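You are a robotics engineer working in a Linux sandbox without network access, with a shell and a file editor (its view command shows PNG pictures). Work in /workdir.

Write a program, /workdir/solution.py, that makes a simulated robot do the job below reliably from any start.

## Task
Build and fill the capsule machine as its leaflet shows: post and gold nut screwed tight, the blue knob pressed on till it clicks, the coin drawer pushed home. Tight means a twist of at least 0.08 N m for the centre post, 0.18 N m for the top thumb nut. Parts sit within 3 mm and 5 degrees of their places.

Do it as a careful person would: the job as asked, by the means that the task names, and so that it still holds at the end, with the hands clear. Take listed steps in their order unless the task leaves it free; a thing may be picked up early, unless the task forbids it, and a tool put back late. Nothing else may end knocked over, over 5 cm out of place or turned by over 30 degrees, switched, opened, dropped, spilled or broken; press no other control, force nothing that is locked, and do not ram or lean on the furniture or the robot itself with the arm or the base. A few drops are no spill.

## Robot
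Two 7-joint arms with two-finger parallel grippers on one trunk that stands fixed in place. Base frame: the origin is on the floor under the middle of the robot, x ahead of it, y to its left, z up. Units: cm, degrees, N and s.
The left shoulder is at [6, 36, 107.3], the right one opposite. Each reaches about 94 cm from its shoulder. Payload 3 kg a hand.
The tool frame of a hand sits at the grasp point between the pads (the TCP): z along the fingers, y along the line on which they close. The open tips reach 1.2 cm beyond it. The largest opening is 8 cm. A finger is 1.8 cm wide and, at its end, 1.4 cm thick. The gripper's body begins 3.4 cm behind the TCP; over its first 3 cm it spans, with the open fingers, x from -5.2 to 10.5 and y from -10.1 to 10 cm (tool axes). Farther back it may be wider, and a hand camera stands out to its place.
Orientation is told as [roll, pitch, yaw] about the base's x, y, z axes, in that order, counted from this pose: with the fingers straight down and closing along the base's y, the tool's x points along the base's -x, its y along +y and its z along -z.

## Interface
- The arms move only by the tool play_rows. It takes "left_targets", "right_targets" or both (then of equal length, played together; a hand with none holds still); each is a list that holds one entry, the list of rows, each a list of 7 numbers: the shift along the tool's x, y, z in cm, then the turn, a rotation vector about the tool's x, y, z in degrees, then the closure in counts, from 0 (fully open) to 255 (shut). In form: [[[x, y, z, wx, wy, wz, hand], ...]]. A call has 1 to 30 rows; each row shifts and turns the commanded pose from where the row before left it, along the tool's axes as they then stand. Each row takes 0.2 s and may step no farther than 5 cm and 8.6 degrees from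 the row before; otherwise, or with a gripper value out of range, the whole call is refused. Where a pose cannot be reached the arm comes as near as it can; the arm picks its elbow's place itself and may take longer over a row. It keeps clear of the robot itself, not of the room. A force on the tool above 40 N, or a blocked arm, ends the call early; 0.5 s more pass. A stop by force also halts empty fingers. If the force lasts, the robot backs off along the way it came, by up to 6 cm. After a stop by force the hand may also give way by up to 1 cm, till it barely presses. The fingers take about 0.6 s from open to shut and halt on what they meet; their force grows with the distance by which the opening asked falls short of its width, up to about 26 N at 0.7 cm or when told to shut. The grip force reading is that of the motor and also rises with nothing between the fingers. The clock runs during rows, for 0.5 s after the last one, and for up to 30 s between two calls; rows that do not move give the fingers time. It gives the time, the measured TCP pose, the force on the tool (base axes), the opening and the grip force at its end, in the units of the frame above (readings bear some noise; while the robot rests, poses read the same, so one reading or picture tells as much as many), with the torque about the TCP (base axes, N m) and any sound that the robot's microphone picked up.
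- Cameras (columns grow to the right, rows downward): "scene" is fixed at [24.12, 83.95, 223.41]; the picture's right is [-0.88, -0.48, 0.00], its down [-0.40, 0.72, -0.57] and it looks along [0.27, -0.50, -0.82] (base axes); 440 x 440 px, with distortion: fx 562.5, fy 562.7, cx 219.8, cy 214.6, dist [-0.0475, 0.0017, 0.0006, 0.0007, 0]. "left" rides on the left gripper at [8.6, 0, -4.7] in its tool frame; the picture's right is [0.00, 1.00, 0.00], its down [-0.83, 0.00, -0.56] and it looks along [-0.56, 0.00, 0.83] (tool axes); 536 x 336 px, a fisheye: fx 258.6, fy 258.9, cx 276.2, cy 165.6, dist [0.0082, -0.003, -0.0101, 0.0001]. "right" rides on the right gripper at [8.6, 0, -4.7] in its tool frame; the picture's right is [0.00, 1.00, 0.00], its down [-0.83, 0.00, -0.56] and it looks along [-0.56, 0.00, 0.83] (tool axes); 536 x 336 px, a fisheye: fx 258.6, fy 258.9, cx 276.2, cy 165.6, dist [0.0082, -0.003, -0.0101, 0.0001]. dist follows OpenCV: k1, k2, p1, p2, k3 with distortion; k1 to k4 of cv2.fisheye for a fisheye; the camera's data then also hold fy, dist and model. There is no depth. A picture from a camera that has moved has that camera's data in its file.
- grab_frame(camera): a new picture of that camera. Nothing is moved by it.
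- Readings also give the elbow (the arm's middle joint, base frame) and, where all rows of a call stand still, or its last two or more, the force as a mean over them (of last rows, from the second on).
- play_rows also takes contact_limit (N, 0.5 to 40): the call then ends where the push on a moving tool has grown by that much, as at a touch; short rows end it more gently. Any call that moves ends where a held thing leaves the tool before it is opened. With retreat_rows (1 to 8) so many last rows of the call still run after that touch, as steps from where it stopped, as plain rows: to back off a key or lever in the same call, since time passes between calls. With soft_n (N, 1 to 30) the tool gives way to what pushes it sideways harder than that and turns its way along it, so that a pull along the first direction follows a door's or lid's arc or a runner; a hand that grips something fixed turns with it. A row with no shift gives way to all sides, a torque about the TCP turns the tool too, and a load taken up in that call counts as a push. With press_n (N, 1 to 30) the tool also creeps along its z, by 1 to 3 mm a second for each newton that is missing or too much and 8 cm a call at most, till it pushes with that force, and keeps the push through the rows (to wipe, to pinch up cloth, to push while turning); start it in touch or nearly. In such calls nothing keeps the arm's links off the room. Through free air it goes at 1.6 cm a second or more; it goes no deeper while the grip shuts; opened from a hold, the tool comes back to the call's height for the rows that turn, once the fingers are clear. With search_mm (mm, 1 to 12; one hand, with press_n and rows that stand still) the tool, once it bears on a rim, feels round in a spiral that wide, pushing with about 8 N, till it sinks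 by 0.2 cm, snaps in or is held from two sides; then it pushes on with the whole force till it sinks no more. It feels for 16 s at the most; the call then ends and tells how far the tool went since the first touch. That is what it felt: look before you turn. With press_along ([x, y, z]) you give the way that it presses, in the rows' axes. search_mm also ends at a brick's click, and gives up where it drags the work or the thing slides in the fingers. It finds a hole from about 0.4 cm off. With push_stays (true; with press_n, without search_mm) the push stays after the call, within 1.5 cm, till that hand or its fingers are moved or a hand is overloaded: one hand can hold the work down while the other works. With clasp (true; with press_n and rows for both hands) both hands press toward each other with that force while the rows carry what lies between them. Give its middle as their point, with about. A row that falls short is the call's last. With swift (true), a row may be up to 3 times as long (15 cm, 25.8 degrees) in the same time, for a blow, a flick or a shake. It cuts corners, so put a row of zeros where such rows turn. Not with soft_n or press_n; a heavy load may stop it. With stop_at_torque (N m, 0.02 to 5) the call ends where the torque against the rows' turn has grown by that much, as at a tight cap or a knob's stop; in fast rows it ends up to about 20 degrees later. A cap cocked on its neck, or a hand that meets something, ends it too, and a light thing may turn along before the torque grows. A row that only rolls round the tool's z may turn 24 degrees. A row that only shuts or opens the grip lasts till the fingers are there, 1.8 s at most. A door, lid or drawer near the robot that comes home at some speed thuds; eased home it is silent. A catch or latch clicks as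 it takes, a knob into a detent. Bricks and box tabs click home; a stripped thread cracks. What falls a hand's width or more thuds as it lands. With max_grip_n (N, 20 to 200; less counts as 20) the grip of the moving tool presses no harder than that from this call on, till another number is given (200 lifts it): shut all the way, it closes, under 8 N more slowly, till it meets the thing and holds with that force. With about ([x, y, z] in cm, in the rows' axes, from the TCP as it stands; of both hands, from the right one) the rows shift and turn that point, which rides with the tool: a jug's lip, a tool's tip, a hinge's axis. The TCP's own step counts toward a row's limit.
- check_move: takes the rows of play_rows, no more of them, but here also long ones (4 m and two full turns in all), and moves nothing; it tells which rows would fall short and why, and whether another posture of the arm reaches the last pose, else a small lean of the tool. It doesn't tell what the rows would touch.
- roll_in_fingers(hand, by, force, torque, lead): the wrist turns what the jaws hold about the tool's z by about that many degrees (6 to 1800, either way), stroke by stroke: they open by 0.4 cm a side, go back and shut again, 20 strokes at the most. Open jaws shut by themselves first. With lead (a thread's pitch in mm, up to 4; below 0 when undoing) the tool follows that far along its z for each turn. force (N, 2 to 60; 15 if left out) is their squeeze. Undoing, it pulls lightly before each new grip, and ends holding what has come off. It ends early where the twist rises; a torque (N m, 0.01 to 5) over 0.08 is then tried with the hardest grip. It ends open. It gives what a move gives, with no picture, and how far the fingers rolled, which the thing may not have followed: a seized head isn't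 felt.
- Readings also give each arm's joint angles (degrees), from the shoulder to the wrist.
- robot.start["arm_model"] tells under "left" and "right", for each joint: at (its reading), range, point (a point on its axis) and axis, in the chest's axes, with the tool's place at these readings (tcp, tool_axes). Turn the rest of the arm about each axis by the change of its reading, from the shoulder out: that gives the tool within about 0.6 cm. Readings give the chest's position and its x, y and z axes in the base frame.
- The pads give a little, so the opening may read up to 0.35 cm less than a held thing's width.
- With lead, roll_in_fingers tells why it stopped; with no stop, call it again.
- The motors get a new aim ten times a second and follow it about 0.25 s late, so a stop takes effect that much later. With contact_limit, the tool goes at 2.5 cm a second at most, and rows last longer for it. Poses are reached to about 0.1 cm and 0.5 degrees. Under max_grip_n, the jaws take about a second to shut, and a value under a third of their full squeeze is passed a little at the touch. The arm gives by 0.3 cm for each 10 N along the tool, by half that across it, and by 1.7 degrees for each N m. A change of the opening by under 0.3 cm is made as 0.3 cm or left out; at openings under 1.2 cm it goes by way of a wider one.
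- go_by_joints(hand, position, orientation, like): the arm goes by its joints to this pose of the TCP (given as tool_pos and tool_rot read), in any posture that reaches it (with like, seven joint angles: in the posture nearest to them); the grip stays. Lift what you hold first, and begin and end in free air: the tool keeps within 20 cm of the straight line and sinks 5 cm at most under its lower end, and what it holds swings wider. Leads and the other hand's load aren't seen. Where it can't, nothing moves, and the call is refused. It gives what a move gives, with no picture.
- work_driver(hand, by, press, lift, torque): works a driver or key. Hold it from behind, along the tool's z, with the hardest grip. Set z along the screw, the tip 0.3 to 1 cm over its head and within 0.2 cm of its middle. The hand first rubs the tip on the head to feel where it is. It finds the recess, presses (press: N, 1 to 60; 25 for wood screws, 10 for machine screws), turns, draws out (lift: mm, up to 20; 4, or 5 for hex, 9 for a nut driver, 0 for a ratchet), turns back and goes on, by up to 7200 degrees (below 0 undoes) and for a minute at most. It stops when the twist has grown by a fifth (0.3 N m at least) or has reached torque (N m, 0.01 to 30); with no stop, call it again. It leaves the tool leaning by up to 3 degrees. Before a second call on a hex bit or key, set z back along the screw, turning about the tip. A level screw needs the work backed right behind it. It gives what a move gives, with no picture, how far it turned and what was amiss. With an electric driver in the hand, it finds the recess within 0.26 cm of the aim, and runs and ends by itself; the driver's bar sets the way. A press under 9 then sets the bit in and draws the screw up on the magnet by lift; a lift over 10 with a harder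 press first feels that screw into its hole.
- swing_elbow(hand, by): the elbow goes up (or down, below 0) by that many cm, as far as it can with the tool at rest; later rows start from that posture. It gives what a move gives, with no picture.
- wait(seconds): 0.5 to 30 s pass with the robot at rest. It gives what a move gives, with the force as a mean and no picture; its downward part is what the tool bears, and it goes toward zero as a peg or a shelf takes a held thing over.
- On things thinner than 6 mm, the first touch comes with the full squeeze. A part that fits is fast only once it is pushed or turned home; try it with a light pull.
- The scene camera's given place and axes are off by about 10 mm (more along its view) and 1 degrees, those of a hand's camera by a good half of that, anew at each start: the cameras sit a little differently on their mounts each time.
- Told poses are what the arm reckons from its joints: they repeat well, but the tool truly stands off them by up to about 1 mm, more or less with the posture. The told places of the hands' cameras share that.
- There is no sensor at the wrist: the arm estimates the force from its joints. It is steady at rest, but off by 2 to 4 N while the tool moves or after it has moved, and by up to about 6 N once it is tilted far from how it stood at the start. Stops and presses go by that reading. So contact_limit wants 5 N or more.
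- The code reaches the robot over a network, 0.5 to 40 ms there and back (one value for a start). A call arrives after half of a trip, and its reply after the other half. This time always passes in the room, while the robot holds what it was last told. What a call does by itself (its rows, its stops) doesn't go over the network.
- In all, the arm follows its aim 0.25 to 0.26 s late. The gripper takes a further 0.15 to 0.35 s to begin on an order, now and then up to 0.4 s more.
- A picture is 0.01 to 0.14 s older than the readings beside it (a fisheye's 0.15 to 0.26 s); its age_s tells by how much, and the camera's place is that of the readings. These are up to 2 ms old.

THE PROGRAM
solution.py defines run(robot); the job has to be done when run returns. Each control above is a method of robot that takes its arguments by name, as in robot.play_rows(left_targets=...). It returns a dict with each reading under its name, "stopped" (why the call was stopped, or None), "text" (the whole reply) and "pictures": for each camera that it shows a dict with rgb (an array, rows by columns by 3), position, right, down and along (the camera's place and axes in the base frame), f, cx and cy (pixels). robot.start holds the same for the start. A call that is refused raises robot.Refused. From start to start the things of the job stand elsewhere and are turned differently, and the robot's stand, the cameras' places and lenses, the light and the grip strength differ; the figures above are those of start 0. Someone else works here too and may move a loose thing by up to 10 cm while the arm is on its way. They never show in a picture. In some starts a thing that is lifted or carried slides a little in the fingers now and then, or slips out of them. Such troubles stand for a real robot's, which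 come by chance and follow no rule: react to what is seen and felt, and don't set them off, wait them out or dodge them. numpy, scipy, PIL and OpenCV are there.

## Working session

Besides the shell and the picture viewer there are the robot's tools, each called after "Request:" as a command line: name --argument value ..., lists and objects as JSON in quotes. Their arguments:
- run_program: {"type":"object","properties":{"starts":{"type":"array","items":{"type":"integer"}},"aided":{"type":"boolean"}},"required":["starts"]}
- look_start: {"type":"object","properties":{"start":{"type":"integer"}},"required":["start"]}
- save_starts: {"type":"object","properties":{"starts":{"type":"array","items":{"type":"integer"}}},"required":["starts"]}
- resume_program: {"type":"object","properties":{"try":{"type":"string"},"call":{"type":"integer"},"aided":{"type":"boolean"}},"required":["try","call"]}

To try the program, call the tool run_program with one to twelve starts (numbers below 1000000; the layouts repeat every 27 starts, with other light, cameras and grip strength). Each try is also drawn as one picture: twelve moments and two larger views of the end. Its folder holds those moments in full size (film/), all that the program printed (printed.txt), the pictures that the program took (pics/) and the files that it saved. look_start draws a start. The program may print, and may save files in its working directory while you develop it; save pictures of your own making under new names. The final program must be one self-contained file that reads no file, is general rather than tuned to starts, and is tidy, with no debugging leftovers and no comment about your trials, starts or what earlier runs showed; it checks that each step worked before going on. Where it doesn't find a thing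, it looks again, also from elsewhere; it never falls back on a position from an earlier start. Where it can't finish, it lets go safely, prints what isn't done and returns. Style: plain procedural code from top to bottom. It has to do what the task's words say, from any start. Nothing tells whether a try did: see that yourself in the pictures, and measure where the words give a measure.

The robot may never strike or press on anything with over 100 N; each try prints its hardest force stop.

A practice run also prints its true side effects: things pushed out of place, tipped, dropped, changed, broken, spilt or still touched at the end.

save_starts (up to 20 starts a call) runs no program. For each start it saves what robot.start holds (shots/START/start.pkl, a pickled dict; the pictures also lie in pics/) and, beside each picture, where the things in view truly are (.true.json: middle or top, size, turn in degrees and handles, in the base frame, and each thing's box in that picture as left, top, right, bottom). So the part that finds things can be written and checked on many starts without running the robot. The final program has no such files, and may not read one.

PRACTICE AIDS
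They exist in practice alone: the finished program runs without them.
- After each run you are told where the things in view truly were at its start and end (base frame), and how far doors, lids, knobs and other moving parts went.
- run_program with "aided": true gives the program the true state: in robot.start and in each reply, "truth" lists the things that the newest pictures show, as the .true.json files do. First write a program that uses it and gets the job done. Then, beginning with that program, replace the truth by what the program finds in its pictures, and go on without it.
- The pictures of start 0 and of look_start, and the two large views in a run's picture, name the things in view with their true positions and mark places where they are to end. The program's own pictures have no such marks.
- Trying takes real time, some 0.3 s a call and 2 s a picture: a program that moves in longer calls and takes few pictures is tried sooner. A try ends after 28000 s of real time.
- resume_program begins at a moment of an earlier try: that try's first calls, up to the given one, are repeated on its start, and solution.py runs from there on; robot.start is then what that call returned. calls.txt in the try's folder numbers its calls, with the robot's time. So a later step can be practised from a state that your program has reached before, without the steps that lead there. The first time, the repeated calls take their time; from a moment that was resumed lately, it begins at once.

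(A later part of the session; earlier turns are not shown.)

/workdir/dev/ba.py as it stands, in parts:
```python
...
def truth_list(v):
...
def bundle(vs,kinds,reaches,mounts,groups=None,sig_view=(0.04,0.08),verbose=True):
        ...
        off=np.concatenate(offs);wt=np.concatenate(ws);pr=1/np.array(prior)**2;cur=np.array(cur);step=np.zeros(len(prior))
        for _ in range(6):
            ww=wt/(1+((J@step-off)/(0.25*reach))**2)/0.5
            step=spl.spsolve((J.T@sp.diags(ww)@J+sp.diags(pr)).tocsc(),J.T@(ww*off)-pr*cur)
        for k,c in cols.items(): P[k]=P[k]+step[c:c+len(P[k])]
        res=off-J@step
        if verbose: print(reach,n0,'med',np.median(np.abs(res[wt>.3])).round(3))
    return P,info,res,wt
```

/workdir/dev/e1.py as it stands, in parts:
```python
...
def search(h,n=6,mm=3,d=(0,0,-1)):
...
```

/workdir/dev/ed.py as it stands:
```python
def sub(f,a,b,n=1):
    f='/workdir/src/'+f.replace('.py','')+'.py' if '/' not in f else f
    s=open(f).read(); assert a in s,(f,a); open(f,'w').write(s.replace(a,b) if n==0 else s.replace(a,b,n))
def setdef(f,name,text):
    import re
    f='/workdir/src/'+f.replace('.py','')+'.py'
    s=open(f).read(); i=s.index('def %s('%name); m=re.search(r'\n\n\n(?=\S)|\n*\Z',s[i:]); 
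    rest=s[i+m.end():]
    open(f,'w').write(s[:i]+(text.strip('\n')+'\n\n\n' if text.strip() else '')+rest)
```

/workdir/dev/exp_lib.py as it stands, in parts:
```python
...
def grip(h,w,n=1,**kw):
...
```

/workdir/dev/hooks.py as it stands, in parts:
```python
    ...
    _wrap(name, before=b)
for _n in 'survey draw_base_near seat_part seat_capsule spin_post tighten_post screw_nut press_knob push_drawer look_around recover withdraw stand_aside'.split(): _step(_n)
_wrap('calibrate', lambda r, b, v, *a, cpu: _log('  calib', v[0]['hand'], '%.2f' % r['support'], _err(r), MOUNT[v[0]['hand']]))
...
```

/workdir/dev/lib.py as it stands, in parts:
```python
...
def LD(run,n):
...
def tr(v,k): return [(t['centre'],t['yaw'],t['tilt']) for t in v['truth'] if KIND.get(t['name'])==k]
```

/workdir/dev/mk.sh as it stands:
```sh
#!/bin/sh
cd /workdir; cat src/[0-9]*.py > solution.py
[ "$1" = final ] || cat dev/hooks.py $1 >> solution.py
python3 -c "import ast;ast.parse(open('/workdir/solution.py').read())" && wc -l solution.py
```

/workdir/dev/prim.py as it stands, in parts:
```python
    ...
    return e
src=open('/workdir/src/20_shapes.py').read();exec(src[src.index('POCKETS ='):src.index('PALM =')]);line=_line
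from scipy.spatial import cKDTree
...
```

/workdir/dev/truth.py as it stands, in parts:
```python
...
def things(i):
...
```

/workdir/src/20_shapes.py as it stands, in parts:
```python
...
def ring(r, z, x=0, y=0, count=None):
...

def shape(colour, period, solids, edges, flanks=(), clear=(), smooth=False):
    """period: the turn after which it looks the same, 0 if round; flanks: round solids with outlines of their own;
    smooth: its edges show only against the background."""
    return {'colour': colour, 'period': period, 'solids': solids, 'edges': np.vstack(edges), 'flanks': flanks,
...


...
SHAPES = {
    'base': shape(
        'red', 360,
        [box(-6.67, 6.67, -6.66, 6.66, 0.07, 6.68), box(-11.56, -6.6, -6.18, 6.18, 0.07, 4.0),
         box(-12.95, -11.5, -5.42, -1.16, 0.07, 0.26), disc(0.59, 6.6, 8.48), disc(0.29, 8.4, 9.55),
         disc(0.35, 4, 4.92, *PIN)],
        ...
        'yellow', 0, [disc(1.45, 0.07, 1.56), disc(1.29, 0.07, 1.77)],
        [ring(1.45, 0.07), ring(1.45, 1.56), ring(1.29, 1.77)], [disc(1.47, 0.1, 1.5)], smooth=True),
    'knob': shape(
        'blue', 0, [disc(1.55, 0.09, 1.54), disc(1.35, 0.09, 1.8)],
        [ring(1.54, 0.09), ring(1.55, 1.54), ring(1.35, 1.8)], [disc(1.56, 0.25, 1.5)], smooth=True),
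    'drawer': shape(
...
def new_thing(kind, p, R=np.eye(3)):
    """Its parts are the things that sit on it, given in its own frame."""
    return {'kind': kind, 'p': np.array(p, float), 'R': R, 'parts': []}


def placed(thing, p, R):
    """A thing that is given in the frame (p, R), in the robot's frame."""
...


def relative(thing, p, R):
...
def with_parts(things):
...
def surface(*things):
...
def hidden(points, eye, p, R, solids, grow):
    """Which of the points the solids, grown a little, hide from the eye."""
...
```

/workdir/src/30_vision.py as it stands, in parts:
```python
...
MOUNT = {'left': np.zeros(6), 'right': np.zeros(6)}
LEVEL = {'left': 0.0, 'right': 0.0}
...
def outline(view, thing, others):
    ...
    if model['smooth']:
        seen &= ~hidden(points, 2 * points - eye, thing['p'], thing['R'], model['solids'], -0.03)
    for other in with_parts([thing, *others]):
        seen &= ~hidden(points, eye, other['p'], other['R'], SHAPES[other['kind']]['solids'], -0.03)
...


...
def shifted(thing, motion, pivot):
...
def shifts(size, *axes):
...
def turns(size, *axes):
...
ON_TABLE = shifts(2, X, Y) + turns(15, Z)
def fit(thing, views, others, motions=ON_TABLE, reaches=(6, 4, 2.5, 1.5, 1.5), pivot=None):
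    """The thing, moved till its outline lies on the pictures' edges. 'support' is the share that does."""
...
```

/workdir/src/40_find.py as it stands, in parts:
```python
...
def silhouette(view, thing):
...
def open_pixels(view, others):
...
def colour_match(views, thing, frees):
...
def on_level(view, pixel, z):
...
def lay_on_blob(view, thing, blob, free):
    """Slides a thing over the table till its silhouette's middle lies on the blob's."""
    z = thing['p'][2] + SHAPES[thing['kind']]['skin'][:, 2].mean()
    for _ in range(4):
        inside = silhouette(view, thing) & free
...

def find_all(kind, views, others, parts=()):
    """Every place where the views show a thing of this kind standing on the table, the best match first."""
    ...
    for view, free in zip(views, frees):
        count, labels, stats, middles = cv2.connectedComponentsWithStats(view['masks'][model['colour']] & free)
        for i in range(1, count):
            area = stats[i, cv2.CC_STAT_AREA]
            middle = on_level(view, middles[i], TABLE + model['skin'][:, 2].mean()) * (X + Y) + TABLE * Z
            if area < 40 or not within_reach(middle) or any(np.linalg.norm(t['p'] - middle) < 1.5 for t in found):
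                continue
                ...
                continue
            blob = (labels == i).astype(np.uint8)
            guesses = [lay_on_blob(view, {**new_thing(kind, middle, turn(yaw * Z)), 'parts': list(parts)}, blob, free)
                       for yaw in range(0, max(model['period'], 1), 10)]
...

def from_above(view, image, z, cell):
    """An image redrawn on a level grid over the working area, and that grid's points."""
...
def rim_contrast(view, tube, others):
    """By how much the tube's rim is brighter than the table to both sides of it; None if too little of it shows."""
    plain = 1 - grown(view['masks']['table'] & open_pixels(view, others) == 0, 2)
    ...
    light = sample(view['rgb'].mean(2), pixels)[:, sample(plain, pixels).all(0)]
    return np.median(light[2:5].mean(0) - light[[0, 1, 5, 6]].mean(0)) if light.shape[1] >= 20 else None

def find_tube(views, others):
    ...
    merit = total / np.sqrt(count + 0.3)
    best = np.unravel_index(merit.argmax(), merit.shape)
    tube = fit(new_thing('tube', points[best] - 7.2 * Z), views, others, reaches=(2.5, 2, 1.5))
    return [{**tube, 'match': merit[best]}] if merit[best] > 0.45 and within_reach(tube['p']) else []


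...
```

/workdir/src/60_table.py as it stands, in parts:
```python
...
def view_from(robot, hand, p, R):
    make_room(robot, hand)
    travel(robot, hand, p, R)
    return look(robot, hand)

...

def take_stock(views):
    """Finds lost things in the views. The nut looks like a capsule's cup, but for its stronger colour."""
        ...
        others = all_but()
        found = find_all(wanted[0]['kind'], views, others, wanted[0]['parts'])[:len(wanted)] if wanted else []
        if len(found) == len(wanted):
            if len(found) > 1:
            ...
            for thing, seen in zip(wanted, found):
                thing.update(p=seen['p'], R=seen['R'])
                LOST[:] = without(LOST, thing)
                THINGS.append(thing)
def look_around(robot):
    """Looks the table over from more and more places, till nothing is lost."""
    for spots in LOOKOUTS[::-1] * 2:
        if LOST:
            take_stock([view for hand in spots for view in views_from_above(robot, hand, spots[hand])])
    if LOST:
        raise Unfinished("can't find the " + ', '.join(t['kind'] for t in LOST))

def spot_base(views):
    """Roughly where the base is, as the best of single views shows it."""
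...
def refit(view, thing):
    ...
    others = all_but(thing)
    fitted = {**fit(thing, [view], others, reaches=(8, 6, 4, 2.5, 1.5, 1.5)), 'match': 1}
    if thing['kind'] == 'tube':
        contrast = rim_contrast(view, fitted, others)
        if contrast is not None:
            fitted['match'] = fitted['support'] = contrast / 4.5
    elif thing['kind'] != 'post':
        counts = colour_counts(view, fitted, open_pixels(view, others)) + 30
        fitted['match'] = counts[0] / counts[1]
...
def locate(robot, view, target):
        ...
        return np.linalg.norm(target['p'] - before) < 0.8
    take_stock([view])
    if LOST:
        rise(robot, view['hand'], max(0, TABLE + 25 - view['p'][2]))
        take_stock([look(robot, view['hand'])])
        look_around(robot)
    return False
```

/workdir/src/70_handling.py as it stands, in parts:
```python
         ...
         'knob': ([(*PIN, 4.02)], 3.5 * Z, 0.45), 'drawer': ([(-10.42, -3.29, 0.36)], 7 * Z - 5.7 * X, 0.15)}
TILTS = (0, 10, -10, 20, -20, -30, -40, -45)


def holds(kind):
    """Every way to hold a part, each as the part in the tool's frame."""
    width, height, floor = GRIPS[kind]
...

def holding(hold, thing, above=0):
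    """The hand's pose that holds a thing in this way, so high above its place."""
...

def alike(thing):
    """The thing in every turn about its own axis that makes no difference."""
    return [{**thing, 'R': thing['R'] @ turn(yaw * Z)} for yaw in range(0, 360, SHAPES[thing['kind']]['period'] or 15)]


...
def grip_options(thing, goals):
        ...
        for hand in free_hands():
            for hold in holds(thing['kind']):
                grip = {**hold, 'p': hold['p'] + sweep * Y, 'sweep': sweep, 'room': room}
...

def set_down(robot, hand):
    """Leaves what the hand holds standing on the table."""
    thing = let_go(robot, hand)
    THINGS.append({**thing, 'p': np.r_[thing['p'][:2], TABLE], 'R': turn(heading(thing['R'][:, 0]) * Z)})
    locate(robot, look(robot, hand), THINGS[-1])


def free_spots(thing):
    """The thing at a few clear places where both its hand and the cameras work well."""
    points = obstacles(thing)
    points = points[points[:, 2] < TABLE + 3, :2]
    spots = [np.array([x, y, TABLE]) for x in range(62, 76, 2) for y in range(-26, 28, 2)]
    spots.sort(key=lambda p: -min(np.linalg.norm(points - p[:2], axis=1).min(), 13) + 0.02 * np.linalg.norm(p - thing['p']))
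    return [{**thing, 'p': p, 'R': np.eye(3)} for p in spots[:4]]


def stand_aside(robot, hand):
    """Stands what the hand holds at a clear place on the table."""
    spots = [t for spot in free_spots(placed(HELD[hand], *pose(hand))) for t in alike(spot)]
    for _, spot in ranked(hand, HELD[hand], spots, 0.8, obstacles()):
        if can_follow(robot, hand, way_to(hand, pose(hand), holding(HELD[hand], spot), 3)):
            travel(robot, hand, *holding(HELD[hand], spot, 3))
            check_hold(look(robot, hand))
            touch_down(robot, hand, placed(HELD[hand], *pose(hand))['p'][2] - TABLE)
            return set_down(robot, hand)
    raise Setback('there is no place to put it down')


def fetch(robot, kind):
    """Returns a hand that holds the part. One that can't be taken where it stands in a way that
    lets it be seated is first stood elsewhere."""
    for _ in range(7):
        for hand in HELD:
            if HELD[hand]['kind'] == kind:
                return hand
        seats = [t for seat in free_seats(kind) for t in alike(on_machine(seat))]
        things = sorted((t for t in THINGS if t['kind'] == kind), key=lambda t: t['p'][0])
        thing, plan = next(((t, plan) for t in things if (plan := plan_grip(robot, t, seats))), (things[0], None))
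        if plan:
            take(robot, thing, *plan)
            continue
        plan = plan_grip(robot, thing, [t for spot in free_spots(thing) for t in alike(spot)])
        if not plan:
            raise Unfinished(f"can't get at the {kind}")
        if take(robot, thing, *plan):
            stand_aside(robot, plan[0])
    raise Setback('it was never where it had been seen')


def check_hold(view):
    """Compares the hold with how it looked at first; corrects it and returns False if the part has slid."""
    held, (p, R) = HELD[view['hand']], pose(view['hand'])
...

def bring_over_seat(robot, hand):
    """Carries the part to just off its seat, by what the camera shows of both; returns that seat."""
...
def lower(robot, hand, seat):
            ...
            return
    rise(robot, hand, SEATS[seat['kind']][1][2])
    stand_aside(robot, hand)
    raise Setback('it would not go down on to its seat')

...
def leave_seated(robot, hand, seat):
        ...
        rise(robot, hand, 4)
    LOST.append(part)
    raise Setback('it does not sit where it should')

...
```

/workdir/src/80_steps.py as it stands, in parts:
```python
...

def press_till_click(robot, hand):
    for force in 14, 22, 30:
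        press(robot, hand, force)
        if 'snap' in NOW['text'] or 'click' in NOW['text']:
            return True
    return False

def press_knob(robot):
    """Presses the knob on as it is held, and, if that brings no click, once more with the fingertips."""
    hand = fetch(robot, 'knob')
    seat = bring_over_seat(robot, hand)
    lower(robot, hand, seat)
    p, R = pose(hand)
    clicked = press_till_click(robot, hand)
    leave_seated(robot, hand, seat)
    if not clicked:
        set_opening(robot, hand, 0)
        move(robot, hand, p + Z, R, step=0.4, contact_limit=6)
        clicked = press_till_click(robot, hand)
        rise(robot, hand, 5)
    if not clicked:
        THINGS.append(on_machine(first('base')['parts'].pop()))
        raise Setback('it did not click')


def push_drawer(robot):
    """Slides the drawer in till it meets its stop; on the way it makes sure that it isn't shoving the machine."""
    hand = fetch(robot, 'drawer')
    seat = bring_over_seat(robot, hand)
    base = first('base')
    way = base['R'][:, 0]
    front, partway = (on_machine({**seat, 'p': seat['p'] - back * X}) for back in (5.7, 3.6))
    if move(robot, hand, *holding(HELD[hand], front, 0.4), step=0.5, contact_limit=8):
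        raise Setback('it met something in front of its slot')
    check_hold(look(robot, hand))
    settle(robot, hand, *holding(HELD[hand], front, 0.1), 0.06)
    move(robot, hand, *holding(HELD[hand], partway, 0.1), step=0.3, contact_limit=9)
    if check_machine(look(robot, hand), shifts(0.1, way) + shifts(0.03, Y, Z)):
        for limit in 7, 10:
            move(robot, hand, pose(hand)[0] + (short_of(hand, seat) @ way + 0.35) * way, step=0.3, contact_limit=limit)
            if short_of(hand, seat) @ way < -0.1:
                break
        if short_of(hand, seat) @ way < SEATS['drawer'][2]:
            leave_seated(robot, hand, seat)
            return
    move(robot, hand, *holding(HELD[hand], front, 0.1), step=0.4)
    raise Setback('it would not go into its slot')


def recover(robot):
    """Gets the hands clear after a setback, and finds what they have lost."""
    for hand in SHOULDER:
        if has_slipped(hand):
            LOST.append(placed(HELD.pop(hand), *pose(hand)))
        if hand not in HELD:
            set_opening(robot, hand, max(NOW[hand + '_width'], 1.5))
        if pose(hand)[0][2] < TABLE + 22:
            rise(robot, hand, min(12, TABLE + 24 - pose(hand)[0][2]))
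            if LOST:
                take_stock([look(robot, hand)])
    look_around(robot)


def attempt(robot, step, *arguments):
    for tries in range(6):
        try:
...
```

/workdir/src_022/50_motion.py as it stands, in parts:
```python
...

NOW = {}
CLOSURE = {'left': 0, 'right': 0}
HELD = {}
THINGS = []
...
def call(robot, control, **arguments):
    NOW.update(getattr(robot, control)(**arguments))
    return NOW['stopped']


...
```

View /workdir/pics/m.png

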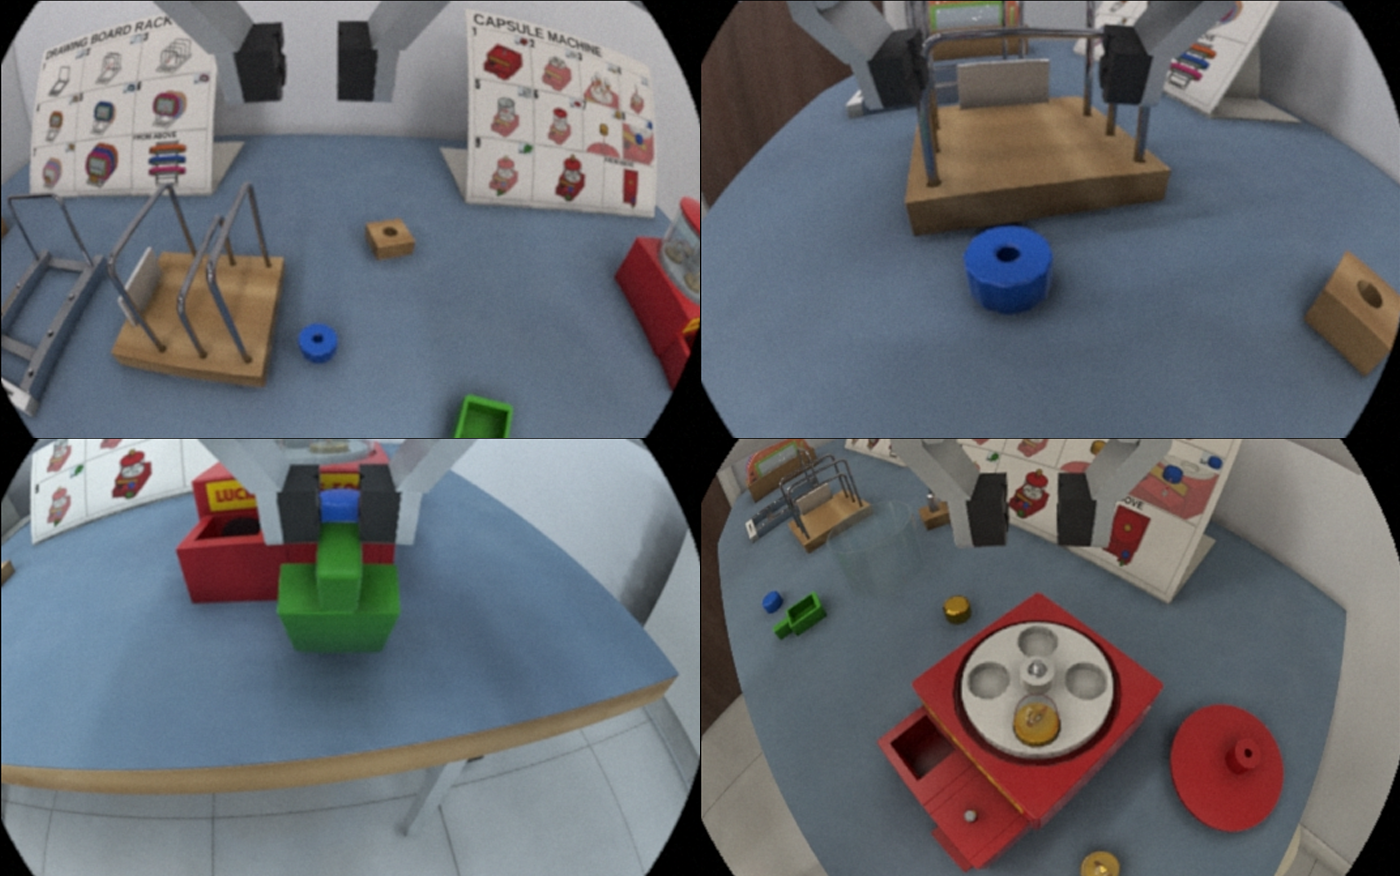

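```bash
cd /workdir; cp -r src src_023; cat > /tmp/ed2.py <<'E'
exec(open('/workdir/dev/ed.py').read())
# ---- shapes
sub('20_shapes', '''flanks=(), clear=(), smooth=False):
    """period: the turn after which it looks the same, 0 if round; flanks: round solids with outlines of their own;
    smooth: its edges show only against the background."""''', '''flanks=(), clear=(), smooth=False):
    """period: the turn after which it looks the same, 0 if round; flanks: round solids with outlines of their own;
    smooth: but for its bore, its edges show only against the background."""''')
sub('20_shapes', "[ring(1.45, 0.07), ring(1.45, 1.56), ring(1.29, 1.77)]", "[ring(1.45, 0.07), ring(1.45, 1.56), ring(1.29, 1.77), ring(0.32, 0.07)]")
sub('20_shapes', "[ring(1.54, 0.09), ring(1.55, 1.54), ring(1.35, 1.8)]", "[ring(1.54, 0.09), ring(1.55, 1.54), ring(1.35, 1.8), ring(0.42, 0.09)]")
sub('20_shapes', "def placed(thing, p, R):", '''def resting(kind, p, yaw=0, pitch=0):
    """A thing, tipped over by pitch about its own y, that rests with its middle over the point p."""
    R = turn(yaw * Z) @ turn(pitch * Y)
    points = SHAPES[kind]['skin'] @ R.T
    return new_thing(kind, p - np.r_[points[:, :2].mean(0) * (pitch > 0), min(points[:, 2].min(), 0)], R)


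def placed(thing, p, R):''')
sub('30_vision', "        seen &= ~hidden(points, 2 * points - eye, thing['p'], thing['R'], model['solids'], -0.03)\n",
 "        bore = np.hypot(edges[:, 0], edges[:, 1]) < 0.5\n        seen &= bore | ~hidden(points, 2 * points - eye, thing['p'], thing['R'], model['solids'], -0.03)\n")
# ---- finding
sub('40_find', "    z = thing['p'][2] + SHAPES[thing['kind']]['skin'][:, 2].mean()\n", "    z = surface(thing)[:, 2].mean()\n")
sub('40_find', '"""Slides a thing over the table till', '"""Slides a thing on its level till')
sub('40_find', "def find_all(kind", '''def blobs(mask):
    """The patches of a mask, each with its area and its middle."""
    count, labels, stats, middles = cv2.connectedComponentsWithStats(mask)
    areas = stats[:, cv2.CC_STAT_AREA]
    return [(np.uint8(labels == i), areas[i], middles[i]) for i in range(1, count) if areas[i] >= 40]


def find_all(kind''')
sub('40_find', '''        count, labels, stats, middles = cv2.connectedComponentsWithStats(view['masks'][model['colour']] & free)
        for i in range(1, count):
            area = stats[i, cv2.CC_STAT_AREA]
            middle = on_level(view, middles[i], TABLE + model['skin'][:, 2].mean()) * (X + Y) + TABLE * Z
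            if area < 40 or not within_reach(middle) or''', '''        for blob, area, pixel in blobs(view['masks'][model['colour']] & free):
            middle = on_level(view, pixel, TABLE + model['skin'][:, 2].mean()) * (X + Y) + TABLE * Z
            if not within_reach(middle) or''')
sub('40_find', "            blob = (labels == i).astype(np.uint8)\n", "")
sub('40_find', "def from_above(", '''def footings(view, pixel, points):
    """The places, on the table or on other things, where a small thing would show at that pixel."""
    places = []
    for z in TABLE + np.arange(0, 15, 0.4):
        p = on_level(view, pixel, z + 1)
        top = points[np.linalg.norm(points[:, :2] - p[:2], axis=1) < 0.7, 2].max(initial=TABLE)
        if abs(top - z) < 0.21 and within_reach(p):
            places.append(np.r_[p[:2], top])
    return places


def fit_fallen(thing, views, others):
    """On the table a thing lies flat on one of its sides; on other things it may lie anyhow."""
    points = surface(thing)
    motions = ON_TABLE + (shifts(0.3, Z) + turns(6, X, Y)) * int(points[:, 2].min() > TABLE + 0.15)
    thing = fit(thing, views, others, motions, (8, 6, 4, 2.5, 1.5, 1.5), points.mean(0))
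    if not SHAPES[thing['kind']]['period']:
        thing['R'] = turn(heading(thing['R'][:, 2]) * Z) @ turn(lean(thing) * Y)
    return thing


def find_fallen(kind, views, others):
    """Like find_all, for a small thing that may have come down on any side, and on top of other things."""
    model, points, tried, found = SHAPES[kind], surface(*others), [], []
    poses = [(yaw, pitch) for pitch in (0, 90, 180) for yaw in range(0, 360, 15) if model['period'] or pitch == 90 or not yaw]
    alike_in_colour = [{**t, 'parts': []} for t in with_parts(others) if SHAPES[t['kind']]['colour'] == model['colour']]
    frees = [open_pixels(view, alike_in_colour) for view in views]
    for view, free in zip(views, frees):
        for blob, area, pixel in blobs(view['masks'][model['colour']] & free):
            for p in footings(view, pixel, points):
                expected = cv2.countNonZero(silhouette(view, resting(kind, p, 0, 90)) & free)
                if not 0.3 < area / (expected + 1) < 3 or any(np.linalg.norm(p - q) < 1 for q in tried):
                    continue
                tried.append(p)
                askew = [(yaw, 25) for yaw in range(0, 360, 45) if p[2] > TABLE]
                guesses = [lay_on_blob(view, resting(kind, p, *angles), blob, free) for angles in poses + askew]
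                guesses.sort(key=lambda t: -colour_match(views, t, frees) - edge_match(view, t, others))
                found += [fit_fallen(guess, views, others) for guess in guesses[:5]]
    for thing in found:
        thing['match'] = colour_match(views, thing, frees)
    return sorted((t for t in found if t['match'] > 0.4 and t['support'] > 0.45), key=lambda t: -t['match'] - t['support'])[:1]


def from_above(''')
sub('40_find', '''    best = np.unravel_index(merit.argmax(), merit.shape)
    tube = fit(new_thing('tube', points[best] - 7.2 * Z), views, others, reaches=(2.5, 2, 1.5))
    return [{**tube, 'match': merit[best]}] if merit[best] > 0.45 and within_reach(tube['p']) else []
''', '''    for _ in range(6):
        best = points[np.unravel_index(merit.argmax(), merit.shape)]
        merit[np.linalg.norm(points - best, axis=2) < 1.5] = -np.inf
        tube = fit(new_thing('tube', best - 7.2 * Z), views, others, reaches=(2.5, 2, 1.5))
        contrasts = [c for view in views if (c := rim_contrast(view, tube, others)) is not None]
        if contrasts and np.median(contrasts) > 2 and within_reach(tube['p']):
            return [tube]
    return []
''')
E
python3 /tmp/ed2.py && cat > /tmp/a.py <<'E'
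exec(open('/workdir/dev/ba.py').read())
import re
# tube finding in single views and in sets
for run in sorted(glob.glob('/workdir/runs/02[23]_start*')):
    run=run.split('/')[-1]
    if run=='022_start0': continue
    log=open(f'/workdir/runs/{run}/log.txt').read().split('\n'); ns=[]
    for l in log:
        m=re.search(r'look (\d+) (\w+)',l)
        if m: ns.append(int(m.group(1)))
        if 'stock' in l: break
    LD(run,ns[-1]+1); st=[t for t in THINGS if t['kind']!='tube']; M={k:v.copy() for k,v in MOUNT.items()}; L=dict(LEVEL)
    vs=[LD(run,n) for n in ns[-4:]]; MOUNT.update(M)
    for v in vs: v['p']=v['p']+L['left']*Z
    T=[t for v in vs for t in truth_list(v) if t['kind']=='tube'][0]
    out=[]
    for w in [vs]+[[v] for v in vs]:
        f=find_tube(w,st); out.append('%.2f(%.1f)'%(np.linalg.norm(f[0]['p']-T['p']),np.median([c for v in w if (c:=rim_contrast(v,f[0],st)) is not None])) if f else '-')
    print(run[2:],*out,end=' | ')
v=LD('023_start29',int(re.findall(r'739.1 #462 +look (\d+)',open('/workdir/runs/023_start29/log.txt').read())[0])); print([t['p'] for t in find_tube([v],[t for t in THINGS if t['kind']!='tube'])])
E
python3 /tmp/a.py
```

```text
2_start10 0.10(6.4) 0.07(7.2) 0.09(5.8) 0.11(6.0) 0.10(8.7) | 2_start11 0.14(8.4) 42.58(4.2) 0.16(8.0) 0.11(9.5) 0.17(11.9) | 2_start12 0.14(6.5) 0.17(6.3) 0.11(7.7) 0.14(5.6) 0.15(9.8) | 2_start2 0.07(9.2) 0.10(7.1) 0.05(8.4) 0.10(10.2) 0.06(11.6) | 2_start3 0.03(9.2) 0.09(8.2) 0.02(10.2) 0.03(7.3) 0.03(12.2) | 2_start4 0.04(8.3) 0.06(8.8) 0.03(6.9) 0.05(8.0) 0.02(11.0) | 2_start5 0.12(9.7) 41.78(4.2) 0.13(10.5) 0.13(8.8) 0.11(14.4) | 2_start6 0.09(8.3) 41.79(2.8) 0.11(7.2) 0.09(9.5) 0.09(9.6) | 2_start7 0.08(5.8) 41.56(3.8) 0.06(6.6) 0.06(5.7) 0.09(7.5) | 2_start8 0.06(9.0) 37.78(4.4) 0.08(10.2) 0.03(6.4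) 0.05(10.3) | 2_start9 0.03(8.3) 0.02(6.6) 0.01(9.8) 0.04(7.1) 0.04(10.7) | 3_start0 0.05(7.7) 0.10(6.9) 13.27(2.8) 0.03(6.7) 0.06(9.6) | 3_start10 0.10(6.5) 0.08(7.0) 0.13(5.9) 0.09(5.8) 0.11(8.9) | 3_start12 0.12(6.6) 0.16(6.1) 0.11(7.3) 0.11(5.4) 0.14(9.6) | 3_start28 0.04(6.2) 0.05(5.4) 0.02(5.8) 0.08(6.9) 0.05(8.1) | 3_start29 0.06(9.4) 38.74(4.8) 0.04(9.8) 0.06(9.5) 0.06(13.7) | 3_start30 0.04(7.3) 0.06(6.3) 0.03(8.4) 0.05(6.3) 0.06(10.6) | 3_start32 0.06(8.6) 0.08(8.0) 0.06(7.9) 0.04(9.6) 0.09(11.1) | 3_start33 0.08(6.8) 0.10(6.6) 14.13(3.2) 0.04(7.6) 0.11(9.6) | 3_start4 0.06(8.4) 0.12(8.6) 0.04(6.8) 0.05(8.1) 0.07(11.0) | 3_start40 0.03(7.5) 0.02(7.0) 0.04(7.0) 0.03(7.9) 0.03(10.3) | 3_start7 0.07(6.4) 41.81(4.0) 0.04(7.5) 0.05(5.9) 0.13(7.9) | 3_start9 0.04(8.4) 0.06(7.3) 0.04(9.5) 0.06(7.4) 0.06(11.0) | [array([92.92, 18.74, 74.  ])]
```

```bash
cd /workdir; cat > /tmp/ed3.py <<'E'
exec(open('/workdir/dev/ed.py').read())
sub('40_find', '''"""By how much the tube's rim is brighter than the table to both sides of it; None if too little of it shows."""''', '''"""For each degree or two of the tube's rim that shows against the table, by how much it is the brighter."""''')
sub('40_find', "    return np.median(light[2:5].mean(0) - light[[0, 1, 5, 6]].mean(0)) if light.shape[1] >= 20 else None", "    return light[2:5].mean(0) - np.maximum(light[:2].mean(0), light[5:].mean(0))")
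sub('40_find', '''        contrasts = [c for view in views if (c := rim_contrast(view, tube, others)) is not None]
        if contrasts and np.median(contrasts) > 2 and within_reach(tube['p']):
''', '''        contrast = np.concatenate([rim_contrast(view, tube, others) for view in views])
        if len(contrast) > 70 and np.median(contrast) > 1.5 and within_reach(tube['p']):
''')
sub('60_table', '''        if contrast is not None:
            fitted['match'] = fitted['support'] = contrast / 4.5
''', '''        if len(contrast) > 20:
            fitted['match'] = fitted['support'] = np.median(contrast) / 2
''')
E
python3 /tmp/ed3.py; sed -i "s/np.median(\[c for v in w if (c:=rim_contrast(v,f\[0\],st)) is not None\])/np.median(np.concatenate([rim_contrast(v,f[0],st) for v in w]))/" /tmp/a.py; cat >> /tmp/a.py <<'E'
for run in sorted(glob.glob('/workdir/runs/02[23]_start*')):
    out=[]
    for l in open(run+'/log.txt'):
        m=re.search(r'look (\d+)',l)
        if m: n=int(m.group(1))
        if 'refit tube' in l and n!=-1:
            v=LD(run.split('/')[-1],n); n=-1
            if not [t for t in THINGS if t['kind']=='tube']: continue
            f=refit(v,first('tube')); T=[t for t in truth_list(v) if t['kind']=='tube']
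            if f['match']!=1 and T and (f['match']<1.5 or np.linalg.norm(f['p']-T[0]['p'])>0.3): out.append('%.2f/%.1f'%(f['match'],np.linalg.norm(f['p']-T[0]['p'])))
    if out: print(run[-10:],*out)
E
python3 /tmp/a.py
```

```text
2_start10 0.10(3.4) 0.07(4.1) 0.09(3.0) - 0.10(5.9) | 2_start11 0.14(7.0) 0.08(5.8) 0.16(6.4) 0.11(6.4) 0.17(9.8) | 2_start12 0.14(4.4) 0.17(3.7) 0.11(3.7) 0.14(1.8) 0.15(8.1) | 2_start2 0.07(6.8) 0.10(4.9) 0.05(3.3) 0.10(7.3) 0.06(9.0) | 2_start3 0.03(6.6) 0.09(5.7) 0.02(7.1) 0.03(4.0) 0.03(10.2) | 2_start4 0.04(6.4) 0.06(6.8) 0.03(4.6) 0.05(5.3) 0.02(7.8) | 2_start5 0.12(7.5) 0.05(7.1) 0.13(8.6) 0.13(5.7) 0.11(11.5) | 2_start6 0.09(5.9) - 0.11(3.6) 0.09(6.9) 0.09(8.3) | 2_start7 0.08(3.2) 0.11(1.9) 0.06(3.7) 0.06(2.5) 0.09(4.7) | 2_start8 0.06(5.5) 0.11(5.1) 0.08(6.6) 0.03(2.4) 0.05(8.1) | 2_start9 0.03(5.8) 0.02(3.7) 0.01(6.8) 0.04(3.4) 0.04(9.2) | 3_start0 0.05(4.8) 0.10(2.9) 0.05(3.9) 0.03(3.9) 0.06(6.3) | 3_start10 0.10(3.4) 0.08(4.0) 0.13(3.0) - 0.11(5.6) | 3_start12 0.12(4.2) 0.16(3.5) 0.11(3.9) 0.11(1.8) 0.14(8.0) | 3_start28 0.04(4.1) 0.05(3.1) 0.02(2.9) 0.08(4.4) 0.05(6.1) | 3_start29 0.06(8.0) 0.10(6.5) 0.04(6.0) 0.06(7.2) 0.06(11.5) | 3_start30 0.04(5.8) 0.06(4.0) 0.03(6.3) 0.05(3.3) 0.06(8.7) | 3_start32 0.06(6.1) 0.08(5.8) 0.06(3.9) 0.04(7.6) 0.09(7.3) | 3_start33 0.08(4.5) 0.10(3.3) 0.08(1.9) 0.04(4.8) 0.11(6.7) | 3_start4 0.06(6.2) 0.12(6.7) 0.04(4.7) 0.05(5.4) 0.07(8.2) | 3_start40 0.03(5.4) 0.02(3.9) 0.04(4.4) 0.03(5.7) 0.03(6.9) | 3_start7 0.07(3.6) 0.11(2.4) 0.04(3.5) 0.05(2.8) 0.13(5.4) | 3_start9 0.04(6.2) 0.06(4.4) 0.04(6.6) 0.06(4.2) 0.06(9.4) | [array([80.42, 24.17, 74.  ])]
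22_start10 1.37/0.2
022_start4 3.65/0.4
022_start5 -2.32/0.0
022_start6 1.29/0.0
022_start9 0.28/0.1 -0.70/9.7 -0.48/9.7 -0.80/9.7 -0.57/9.7 -0.90/9.7 -0.60/9.8
23_start29 -0.71/4.4
23_start32 1.21/0.1
23_start33 1.02/0.1
023_start9 0.18/0.0
```

```bash
cd /workdir; cat > /tmp/ed3.py <<'E'
exec(open('/workdir/dev/ed.py').read())
sub('40_find', "np.maximum(light[:2].mean(0), light[5:].mean(0))", "light[[0, 1, 5, 6]].mean(0)")
sub('40_find', "np.median(contrast) > 1.5", "np.median(contrast) > 3")
sub('60_table', '''len(contrast) > 20''', '''len(contrast) > 45''')
sub('60_table', '''np.median(contrast) / 2''', '''np.median(contrast) / 4.5''')
E
python3 /tmp/ed3.py; python3 /tmp/a.py | tr '|' '\n' | grep -E " - | [0-9]+\.[3-9][0-9]\(| [1-9][0-9]*\.[0-9]+\(|/|array"
```

```text
 2_start11 0.14(9.0) 42.58(4.2) 0.16(8.0) 0.11(9.5) 0.17(11.9) 
 2_start5 0.12(10.0) 41.78(4.2) 0.13(10.5) 0.13(8.8) 0.11(14.4) 
 2_start6 0.09(8.6) - 0.11(7.2) 0.09(9.5) 0.09(9.6) 
 2_start7 0.08(6.0) 41.56(3.8) 0.06(6.6) 0.06(5.7) 0.09(7.5) 
 2_start8 0.06(8.4) 37.78(4.4) 0.08(10.2) 0.03(6.4) 0.05(10.3) 
 3_start29 0.06(10.7) 38.74(4.8) 0.04(9.8) 0.06(9.5) 0.06(13.7) 
 3_start33 0.08(7.2) 0.10(6.6) 14.13(3.2) 0.04(7.6) 0.11(9.6) 
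 [array([80.42, 24.17, 74.  ])]
022_start4 1.98/0.4
022_start9 0.88/0.1 0.01/9.7 0.04/9.7 -0.02/9.7 0.04/9.7 -0.02/9.7 0.05/9.8
23_start10 1.30/0.1
23_start29 0.04/4.4
23_start30 1.41/0.0
23_start33 1.20/0.1
023_start7 1.49/0.1
023_start9 0.81/0.0
```

```bash
cd /workdir; cat > /tmp/ed3.py <<'E'
exec(open('/workdir/dev/ed.py').read())
sub('40_find', "    return light[2:5].mean(0) - light[[0, 1, 5, 6]].mean(0)", "    return light[2:5].mean(0)[:, None] - np.c_[light[:2].mean(0), light[5:].mean(0)]")
sub('40_find', '''"""For each degree or two of the tube's rim that shows against the table, by how much it is the brighter."""''', '''"""For points along the tube's rim, by how much they are brighter than the table inside and outside of it."""''')
sub('40_find', "np.median(contrast) > 3", "np.median(contrast.min(1)) > 1.5")
sub('60_table', '''np.median(contrast) / 4.5''', '''np.median(contrast.mean(1)) / 4.5''')
# ---- table
sub('60_table', '''        found = find_all(wanted[0]['kind'], views, others, wanted[0]['parts'])[:len(wanted)] if wanted else []
''', '''        found = seek(wanted[0], views, others)[:len(wanted)] if wanted else []
''')
sub('60_table', "def take_stock(views):", '''def seek(thing, views, others):
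    """Where the views show things like this one. One that fell may lie on its side, or on the machine."""
    kind = thing['kind']
    if not thing.get('fell'):
        return find_all(kind, views, others, thing['parts'])
    found = find_fallen(kind, views, others) if kind in SMALL else []
    if kind not in SMALL or kind == 'post':
        found = find_all(kind, views, others, thing['parts']) or found
    if not found and kind in SEATS:
        fits = [fit_fallen({**on_machine(seat), 'p': on_machine(seat)['p'] + above * Z}, views, others)
                for seat in free_seats(kind) for above in (0, 0.7)]
        found = sorted((t for t in fits if t['support'] > 0.6), key=lambda t: -t['support'])[:1]
    return found


def take_stock(views):''')
sub('60_table', '''    for spots in LOOKOUTS[::-1] * 2:
        if LOST:
            take_stock([view for hand in spots for view in views_from_above(robot, hand, spots[hand])])
''', '''    for i, spots in enumerate(LOOKOUTS[::-1] * 2):
        for thing in LOST:
            thing['fell'] = thing.get('fell') or i > 1 and len(LOST) < 3
        if LOST:
            take_stock([view for hand in spots for view in views_from_above(robot, hand, spots[hand])])
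''')
sub('60_table', "def spot_base(views):", '''def look_for_fallen(robot, hand, thing):
    """Seeks a part that the hand has dropped or left askew, first from a few places over where it was."""
    THINGS[:] = without(THINGS, thing)
    LOST.append({**thing, 'fell': True})
    rise(robot, hand, max(0, TABLE + 20 - pose(hand)[0][2]))
    x, y = np.clip(thing['p'][:2], [62, -26], [80, 30])
    take_stock(views_from_above(robot, hand, [(x + 3, y - 5), (x + 3, y + 5), (x - 6, y)]))
    look_around(robot)


def spot_base(views):''')
sub('60_table', "    fitted = {**fit(thing, [view], others, reaches=(8, 6, 4, 2.5, 1.5, 1.5)), 'match': 1}", "    fitted = {**fit(thing, [view], others, reaches=(8, 6, 4, 2.5, 1.5, 1.5)), 'match': 1}")
sub('60_table', "    elif thing['kind'] != 'post':\n", "    elif thing['kind'] != 'post' and thing['p'][2] < TABLE + 3.9:\n")
sub('60_table', '''    if LOST:
        rise(robot, view['hand'], max(0, TABLE + 25 - view['p'][2]))''', '''    if LOST:
        rise(robot, view['hand'], max(0, TABLE + 25 - view['p'][2]))''')
sub('60_table', "    take_stock([view])\n    if LOST:", "    if not any(thing.get('fell') for thing in LOST):\n        take_stock([view])\n    if LOST:")
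sub('60_table', "        take_stock([look(robot, view['hand'])])\n", "        take_stock([look(robot, view['hand']), view])\n")
sub('60_table', "thing.update(p=seen['p'], R=seen['R'])\n                LOST", "thing.update(p=seen['p'], R=seen['R'], fell=lean(seen) > 10 or seen['p'][2] > TABLE + 1)\n                LOST")
# ---- handling
sub('70_handling', "TILTS = (0, 10, -10, 20, -20, -30, -40, -45)\n", "TILTS = (0, 10, -10, 20, -20, -30, -40, -45)\n# The parts that may tip over, each with its width and the point at which it is gripped then.\nSMALL = {'capsule': (2.64, 1.5 * Z), 'post': (1.55, 3 * Z), 'nut': (2.9, 0.9 * Z), 'knob': (3.08, 0.9 * Z),\n         'drawer': (1.13, 0.9 * Z - 2.7 * X)}\n")
sub('70_handling', "def holding(hold, thing, above=0):", '''def tipped_holds(thing):
    """Every way to hold a part that has tipped over, with the jaws closing along the axis that it tipped about."""
    width, middle = SMALL[thing['kind']]
    p, floor = thing['p'] + thing['R'] @ middle, surface(thing)[:, 2].min()
    for yaw in heading(thing['R'][:, 1]) + np.array([90, -90]):
        for R in (hand_axes(yaw, tilt) for tilt in (-50, -45, -35, -20, 0, 10, 20, 25, 35, 45)):
            yield {**relative(thing, np.r_[p[:2], max(p[2], floor + 0.15 + tip_drop(R))], R), 'width': width}


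def is_tipped(thing):
    return thing['kind'] in SMALL and lean(thing) > 10


def holding(hold, thing, above=0):''')
setdef('70_handling', 'alike', '''def alike(thing):
    """The thing in every turn about its own axis that makes no difference."""
    period = 360 if 10 < lean(thing) < 170 else SHAPES[thing['kind']]['period'] or 15
    return [{**thing, 'R': thing['R'] @ turn(yaw * Z)} for yaw in range(0, 360, period)]''')
sub('70_handling', "for hold in holds(thing['kind']):", "for hold in tipped_holds(thing) if is_tipped(thing) else holds(thing['kind']):")
setdef('70_handling', 'set_down', '''def set_down(robot, hand):
    """Leaves what the hand holds on the table."""
    thing = let_go(robot, hand)
    if is_tipped(thing):
        return look_for_fallen(robot, hand, thing)
    THINGS.append({**thing, 'p': np.r_[thing['p'][:2], TABLE], 'R': turn(heading(thing['R'][:, 0]) * Z), 'fell': False})
    locate(robot, look(robot, hand), THINGS[-1])''')
setdef('70_handling', 'free_spots', '''def free_spots(thing):
    """For each pitch at which a thing may be let go, from upright on: the thing at a clear place for either hand.
    Up to 30 degrees it drops on to its underside; one that lay upside down is first put on its side."""
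    points = obstacles(thing)
    points = points[points[:, 2] < TABLE + 3, :2]
    spots = [np.array([x, y, TABLE]) for x in range(62, 76, 2) for y in range(-26, 28, 2)]
    room = {tuple(p): min(np.linalg.norm(points - p[:2], axis=1).min(), 11) for p in spots}
    spots.sort(key=lambda p: -room[tuple(p)] + 0.03 * np.linalg.norm(p - [68, np.copysign(18, p[1]), TABLE]))
    spots = [p for side in (1, -1) for p in [q for q in spots if q[1] * side > 0][:2]]
    pitches = [0, 10, 20, 30, 90, 100, 110] if thing['kind'] in SMALL else [0]
    return [[resting(thing['kind'], p, yaw, pitch) for p in spots for yaw in range(0, 360, 15)] for pitch in pitches]''')
setdef('70_handling', 'stand_aside', '''def stand_aside(robot, hand):
    """Puts what the hand holds at a clear place on the table, as upright as the hand can."""
    held, points = HELD[hand], obstacles()
    make_room(robot, hand)
    for spots in free_spots(held):
        for _, spot in ranked(hand, held, spots, 0.8, points)[:12]:
            if can_follow(robot, hand, way_to(hand, pose(hand), holding(held, spot), 3)):
                travel(robot, hand, *holding(held, spot, 3))
                check_hold(look(robot, hand))
                touch_down(robot, hand, surface(placed(held, *pose(hand)))[:, 2].min() - TABLE)
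                return set_down(robot, hand)
    raise Setback('there is no place to put it down')


def start_over(robot, hand, why):
    """Puts the part down, so that the next try begins with a fresh grip."""
    stand_aside(robot, hand)
    raise Setback(why)''')
setdef('70_handling', 'fetch', '''def fetch(robot, kind):
    """Returns a hand that holds the part. One that has tipped over, or that can't be taken where it stands in a
    way that lets it be seated, is first stood elsewhere; the post would not stand, and is seated as it comes."""
    for _ in range(9):
        for hand in HELD:
            if HELD[hand]['kind'] == kind:
                return hand
        seats = [t for seat in free_seats(kind) for t in alike(on_machine(seat))]
        things = sorted((t for t in THINGS if t['kind'] == kind), key=lambda t: (not t['fell'], t['p'][0]))
        ready = [t for t in things if kind == 'post' or not is_tipped(t) and t['fell'] == things[0]['fell']]
        thing, plan = next(((t, plan) for t in ready if (plan := plan_grip(robot, t, seats))), (things[0], None))
        if plan:
            take(robot, thing, *plan)
            continue
        plan = next((plan for spots in free_spots(thing) if (plan := plan_grip(robot, thing, spots))), None)
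        if not plan:
            lose(thing)
            raise Setback(f"can't get at the {kind}")
        if take(robot, thing, *plan):
            stand_aside(robot, plan[0])
    raise Setback('it was never where it had been seen')''')
sub('70_handling', '''        stand_aside(robot, hand)
        raise Setback("the hand can't take it to its seat")
''', '''        start_over(robot, hand, "the hand can't take it to its seat")
''')
sub('70_handling', '''    check_hold(view)
    if not locate(robot, view, base):''', '''    if kind == 'drawer' and has_swung(view):
        start_over(robot, hand, 'it swung down in the fingers')
    check_hold(view)
    if not locate(robot, view, base):''')
sub('70_handling', "def bring_over_seat(", '''def has_swung(view):
    """Whether the drawer, which is held by its end, hangs down from the fingers; if so, corrects the hold."""
    held, (p, R) = HELD[view['hand']], pose(view['hand'])
    thing, free = placed(held, p, R), open_pixels(view, [])
    swings = [shifted(thing, np.r_[-drop * Z, pitch * thing['R'][:, 1]], p) for pitch in range(0, 110, 4) for drop in (0, 0.4, 0.8, 1.2)]
    best = max(swings, key=lambda t: colour_match([view], t, [free]))
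    if lean(best) < 6:
        return False
    held.update(relative(best, p, R))
    return True


def bring_over_seat(''')
sub('70_handling', '''    rise(robot, hand, SEATS[seat['kind']][1][2])
    stand_aside(robot, hand)
    raise Setback('it would not go down on to its seat')''', '''    rise(robot, hand, SEATS[seat['kind']][1][2])
    start_over(robot, hand, 'it would not go down on to its seat')''')
sub('70_handling', '''    LOST.append(part)
    raise Setback('it does not sit''', '''    look_for_fallen(robot, hand, part)
    raise Setback('it does not sit''')
# ---- steps
sub('50_motion', "NOW = {}\n", "NOW = {}\nHEARD = []\n")
sub('50_motion', "    return NOW['stopped']\n", "    HEARD.extend(sound for sound in ('snap', 'click') if sound in NOW['text'].partition('heard:')[2])\n    return NOW['stopped']\n")
setdef('80_steps', 'press_till_click', '''def press_till_click(robot, hand):
    for force in 13, 18, 22, 26, 30:
        if not HEARD:
            press(robot, hand, force)
    call(robot, 'wait', seconds=0.5)''')
setdef('80_steps', 'press_knob', '''def press_knob(robot):
    """Presses the knob on as it is held, and, if that brings no click, again with the fingertips."""
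    hand = fetch(robot, 'knob')
    seat = bring_over_seat(robot, hand)
    HEARD.clear()
    lower(robot, hand, seat)
    p, R = pose(hand)
    press_till_click(robot, hand)
    if HEARD:
        let_go(robot, hand)
        first('base')['parts'].append(seat)
        return
    leave_seated(robot, hand, seat)
    set_opening(robot, hand, 0)
    for _ in range(2):
        if not HEARD:
            move(robot, hand, p + Z, R, step=0.4, contact_limit=6)
            press_till_click(robot, hand)
            rise(robot, hand, 3)
    if not HEARD:
        raise Unfinished('the knob does not click')''')
setdef('80_steps', 'push_drawer', '''def push_drawer(robot):
    """Slides the drawer in till it meets its stop; on the way it makes sure that it isn't shoving the machine."""
    hand = fetch(robot, 'drawer')
    seat, way = free_seats('drawer')[0], first('base')['R'][:, 0]
    front, partway = ({**seat, 'p': seat['p'] - back * X} for back in (5.7, 3.6))
    if np.linalg.norm(np.cross(short_of(hand, seat), way)) > 0.5 or short_of(hand, seat) @ way > 4.8:
        bring_over_seat(robot, hand)
        stopped = move(robot, hand, *holding(HELD[hand], on_machine(front), 0.4), step=0.5, contact_limit=8)
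        view = look(robot, hand)
        if has_swung(view) or stopped:
            rise(robot, hand, 2)
            start_over(robot, hand, 'it could not be brought in front of its slot')
        check_hold(view)
        settle(robot, hand, *holding(HELD[hand], on_machine(front), 0.1), 0.06)
        move(robot, hand, *holding(HELD[hand], on_machine(partway), 0.1), step=0.3, contact_limit=9)
    way = first('base')['R'][:, 0]
    if check_machine(look(robot, hand), shifts(0.1, way) + shifts(0.03, Y, Z)):
        for limit in 7, 10:
            move(robot, hand, pose(hand)[0] + (short_of(hand, seat) @ way + 0.35) * way, step=0.3, contact_limit=limit)
            if short_of(hand, seat) @ way < -0.1:
                break
        if short_of(hand, seat) @ way < SEATS['drawer'][2]:
            leave_seated(robot, hand, seat)
            return
    move(robot, hand, *holding(HELD[hand], on_machine(front), 0.1), step=0.4)
    start_over(robot, hand, 'it would not go into its slot')''')
setdef('80_steps', 'recover', '''def recover(robot):
    """Gets the hands clear after a setback, and finds what has been lost."""
    dropped = {hand: placed(HELD.pop(hand), *pose(hand)) for hand in SHOULDER if has_slipped(hand)}
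    for hand in SHOULDER:
        if hand not in HELD:
            set_opening(robot, hand, max(NOW[hand + '_width'], 1.5))
        if pose(hand)[0][2] < TABLE + 22:
            rise(robot, hand, min(12, TABLE + 24 - pose(hand)[0][2]))
            if LOST:
                take_stock([look(robot, hand)])
    for hand, part in dropped.items():
        look_for_fallen(robot, hand, part)
    look_around(robot)''')
sub('80_steps', '''                make_room(robot, hand)
                stand_aside(robot, hand)
''', '''                stand_aside(robot, hand)
''')
sub('20_shapes', "'R': R, 'parts': []}", "'R': R, 'parts': [], 'fell': False}")
sub('60_table', "thing.get('fell')", "thing['fell']", 0)
sub('80_steps', "for tries in range(6):", "for tries in range(8):")
E
python3 /tmp/ed3.py && dev/mk.sh && python3 dev/undef.py; grep -h "heard" runs/023_start4/log.txt | cut -c1-50,100-260 | head -3; cat > /tmp/a.py <<'E'
exec(open('/workdir/dev/ba.py').read())
def old(run,n):
    v=LD(run,n)
    for t in with_parts(THINGS)+THINGS+LOST+list(HELD.values()): t.setdefault('fell',False)
    return v
for run,ns,kind in [('023_start7',[130,131],'knob'),('023_start40',[28,29,30],'capsule'),('023_start40',[27],'capsule'),('023_start4',[9,10,11,12,13,14,15],'nut')]:
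    vs=[old(run,n) for n in ns]
    if kind=='nut': old(run,16); [v.update(p=v['p']+LEVEL['left']*Z) for v in vs]
    oth=[t for t in THINGS if t['kind']!=kind or kind=='capsule']; t0=time.time()
    f=find_fallen(kind,vs,oth); print(run,[(t['p'],lean(t),t['match'],t['support']) for t in f],tr(vs[0],kind),time.time()-t0)
v=old('023_start33',85); print(has_swung(v),lean(placed(HELD['left'],*pose('left'))))
for s in (0,4,9,10,28,30,32):
    N=len(glob.glob(f'/workdir/runs/023_start{s}/v*.pkl'))
    for n in range(N-4,N):
        v=old(f'023_start{s}',n)
        if HELD and v['p'][2]>75: print(int(has_swung(v)),end='')
    print(end=' ')
E
python3 /tmp/a.py
```

```text
1699 solution.py
undefined []
unused []
dup set()
long [318, 463, 556, 572, 1199, 1213, 1341, 1402, 1478]
 936.7 #427     play left {'press_n': 22} [68.71,  0.22] w 3.07 heard: snap
023_start7 [(array([76.24, 37.  , 75.8 ]), np.float64(180.0), np.float64(0.9248816185966423), np.float64(0.7857142857142857))] [([76.2, 36.9, 74.9], -81.0, 180)] 0.3325767517089844
023_start40 [(array([74.71, -7.85, 80.53]), np.float64(3.881125138948591), np.float64(0.7979643765903308), np.float64(0.8130841121495327))] [([71.2, -17.7, 75.7], 86.0, 0), ([68.8, -22.3, 75.7], -178.0, 0), ([65.4, -16.6, 75.7], 102.0, 0), ([74.9, -8.0, 82.1], 177.0, 0)] 0.4924042224884033
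023_start40 [(array([74.89, -8.18, 81.43]), np.float64(25.605099696592372), np.float64(0.7916270218839201), np.float64(0.8627450980392157))] [([71.2, -17.7, 75.7], 86.0, 0), ([68.8, -22.3, 75.7], -178.0, 0), ([65.4, -16.6, 75.7], 102.0, 0), ([74.9, -8.0, 82.1], 177.0, 0)] 0.4484989643096924
023_start4 [(array([ 36.37, -47.04,  75.44]), np.float64(89.99999999999999), np.float64(0.4147727272727273), np.float64(0.7450980392156863))] [([81.4, 5.9, 74.9], -65.0, 0)] 1.494424819946289
True 60.00000000000001
1001 1001 1001 1000 0001 0100 1001 
```

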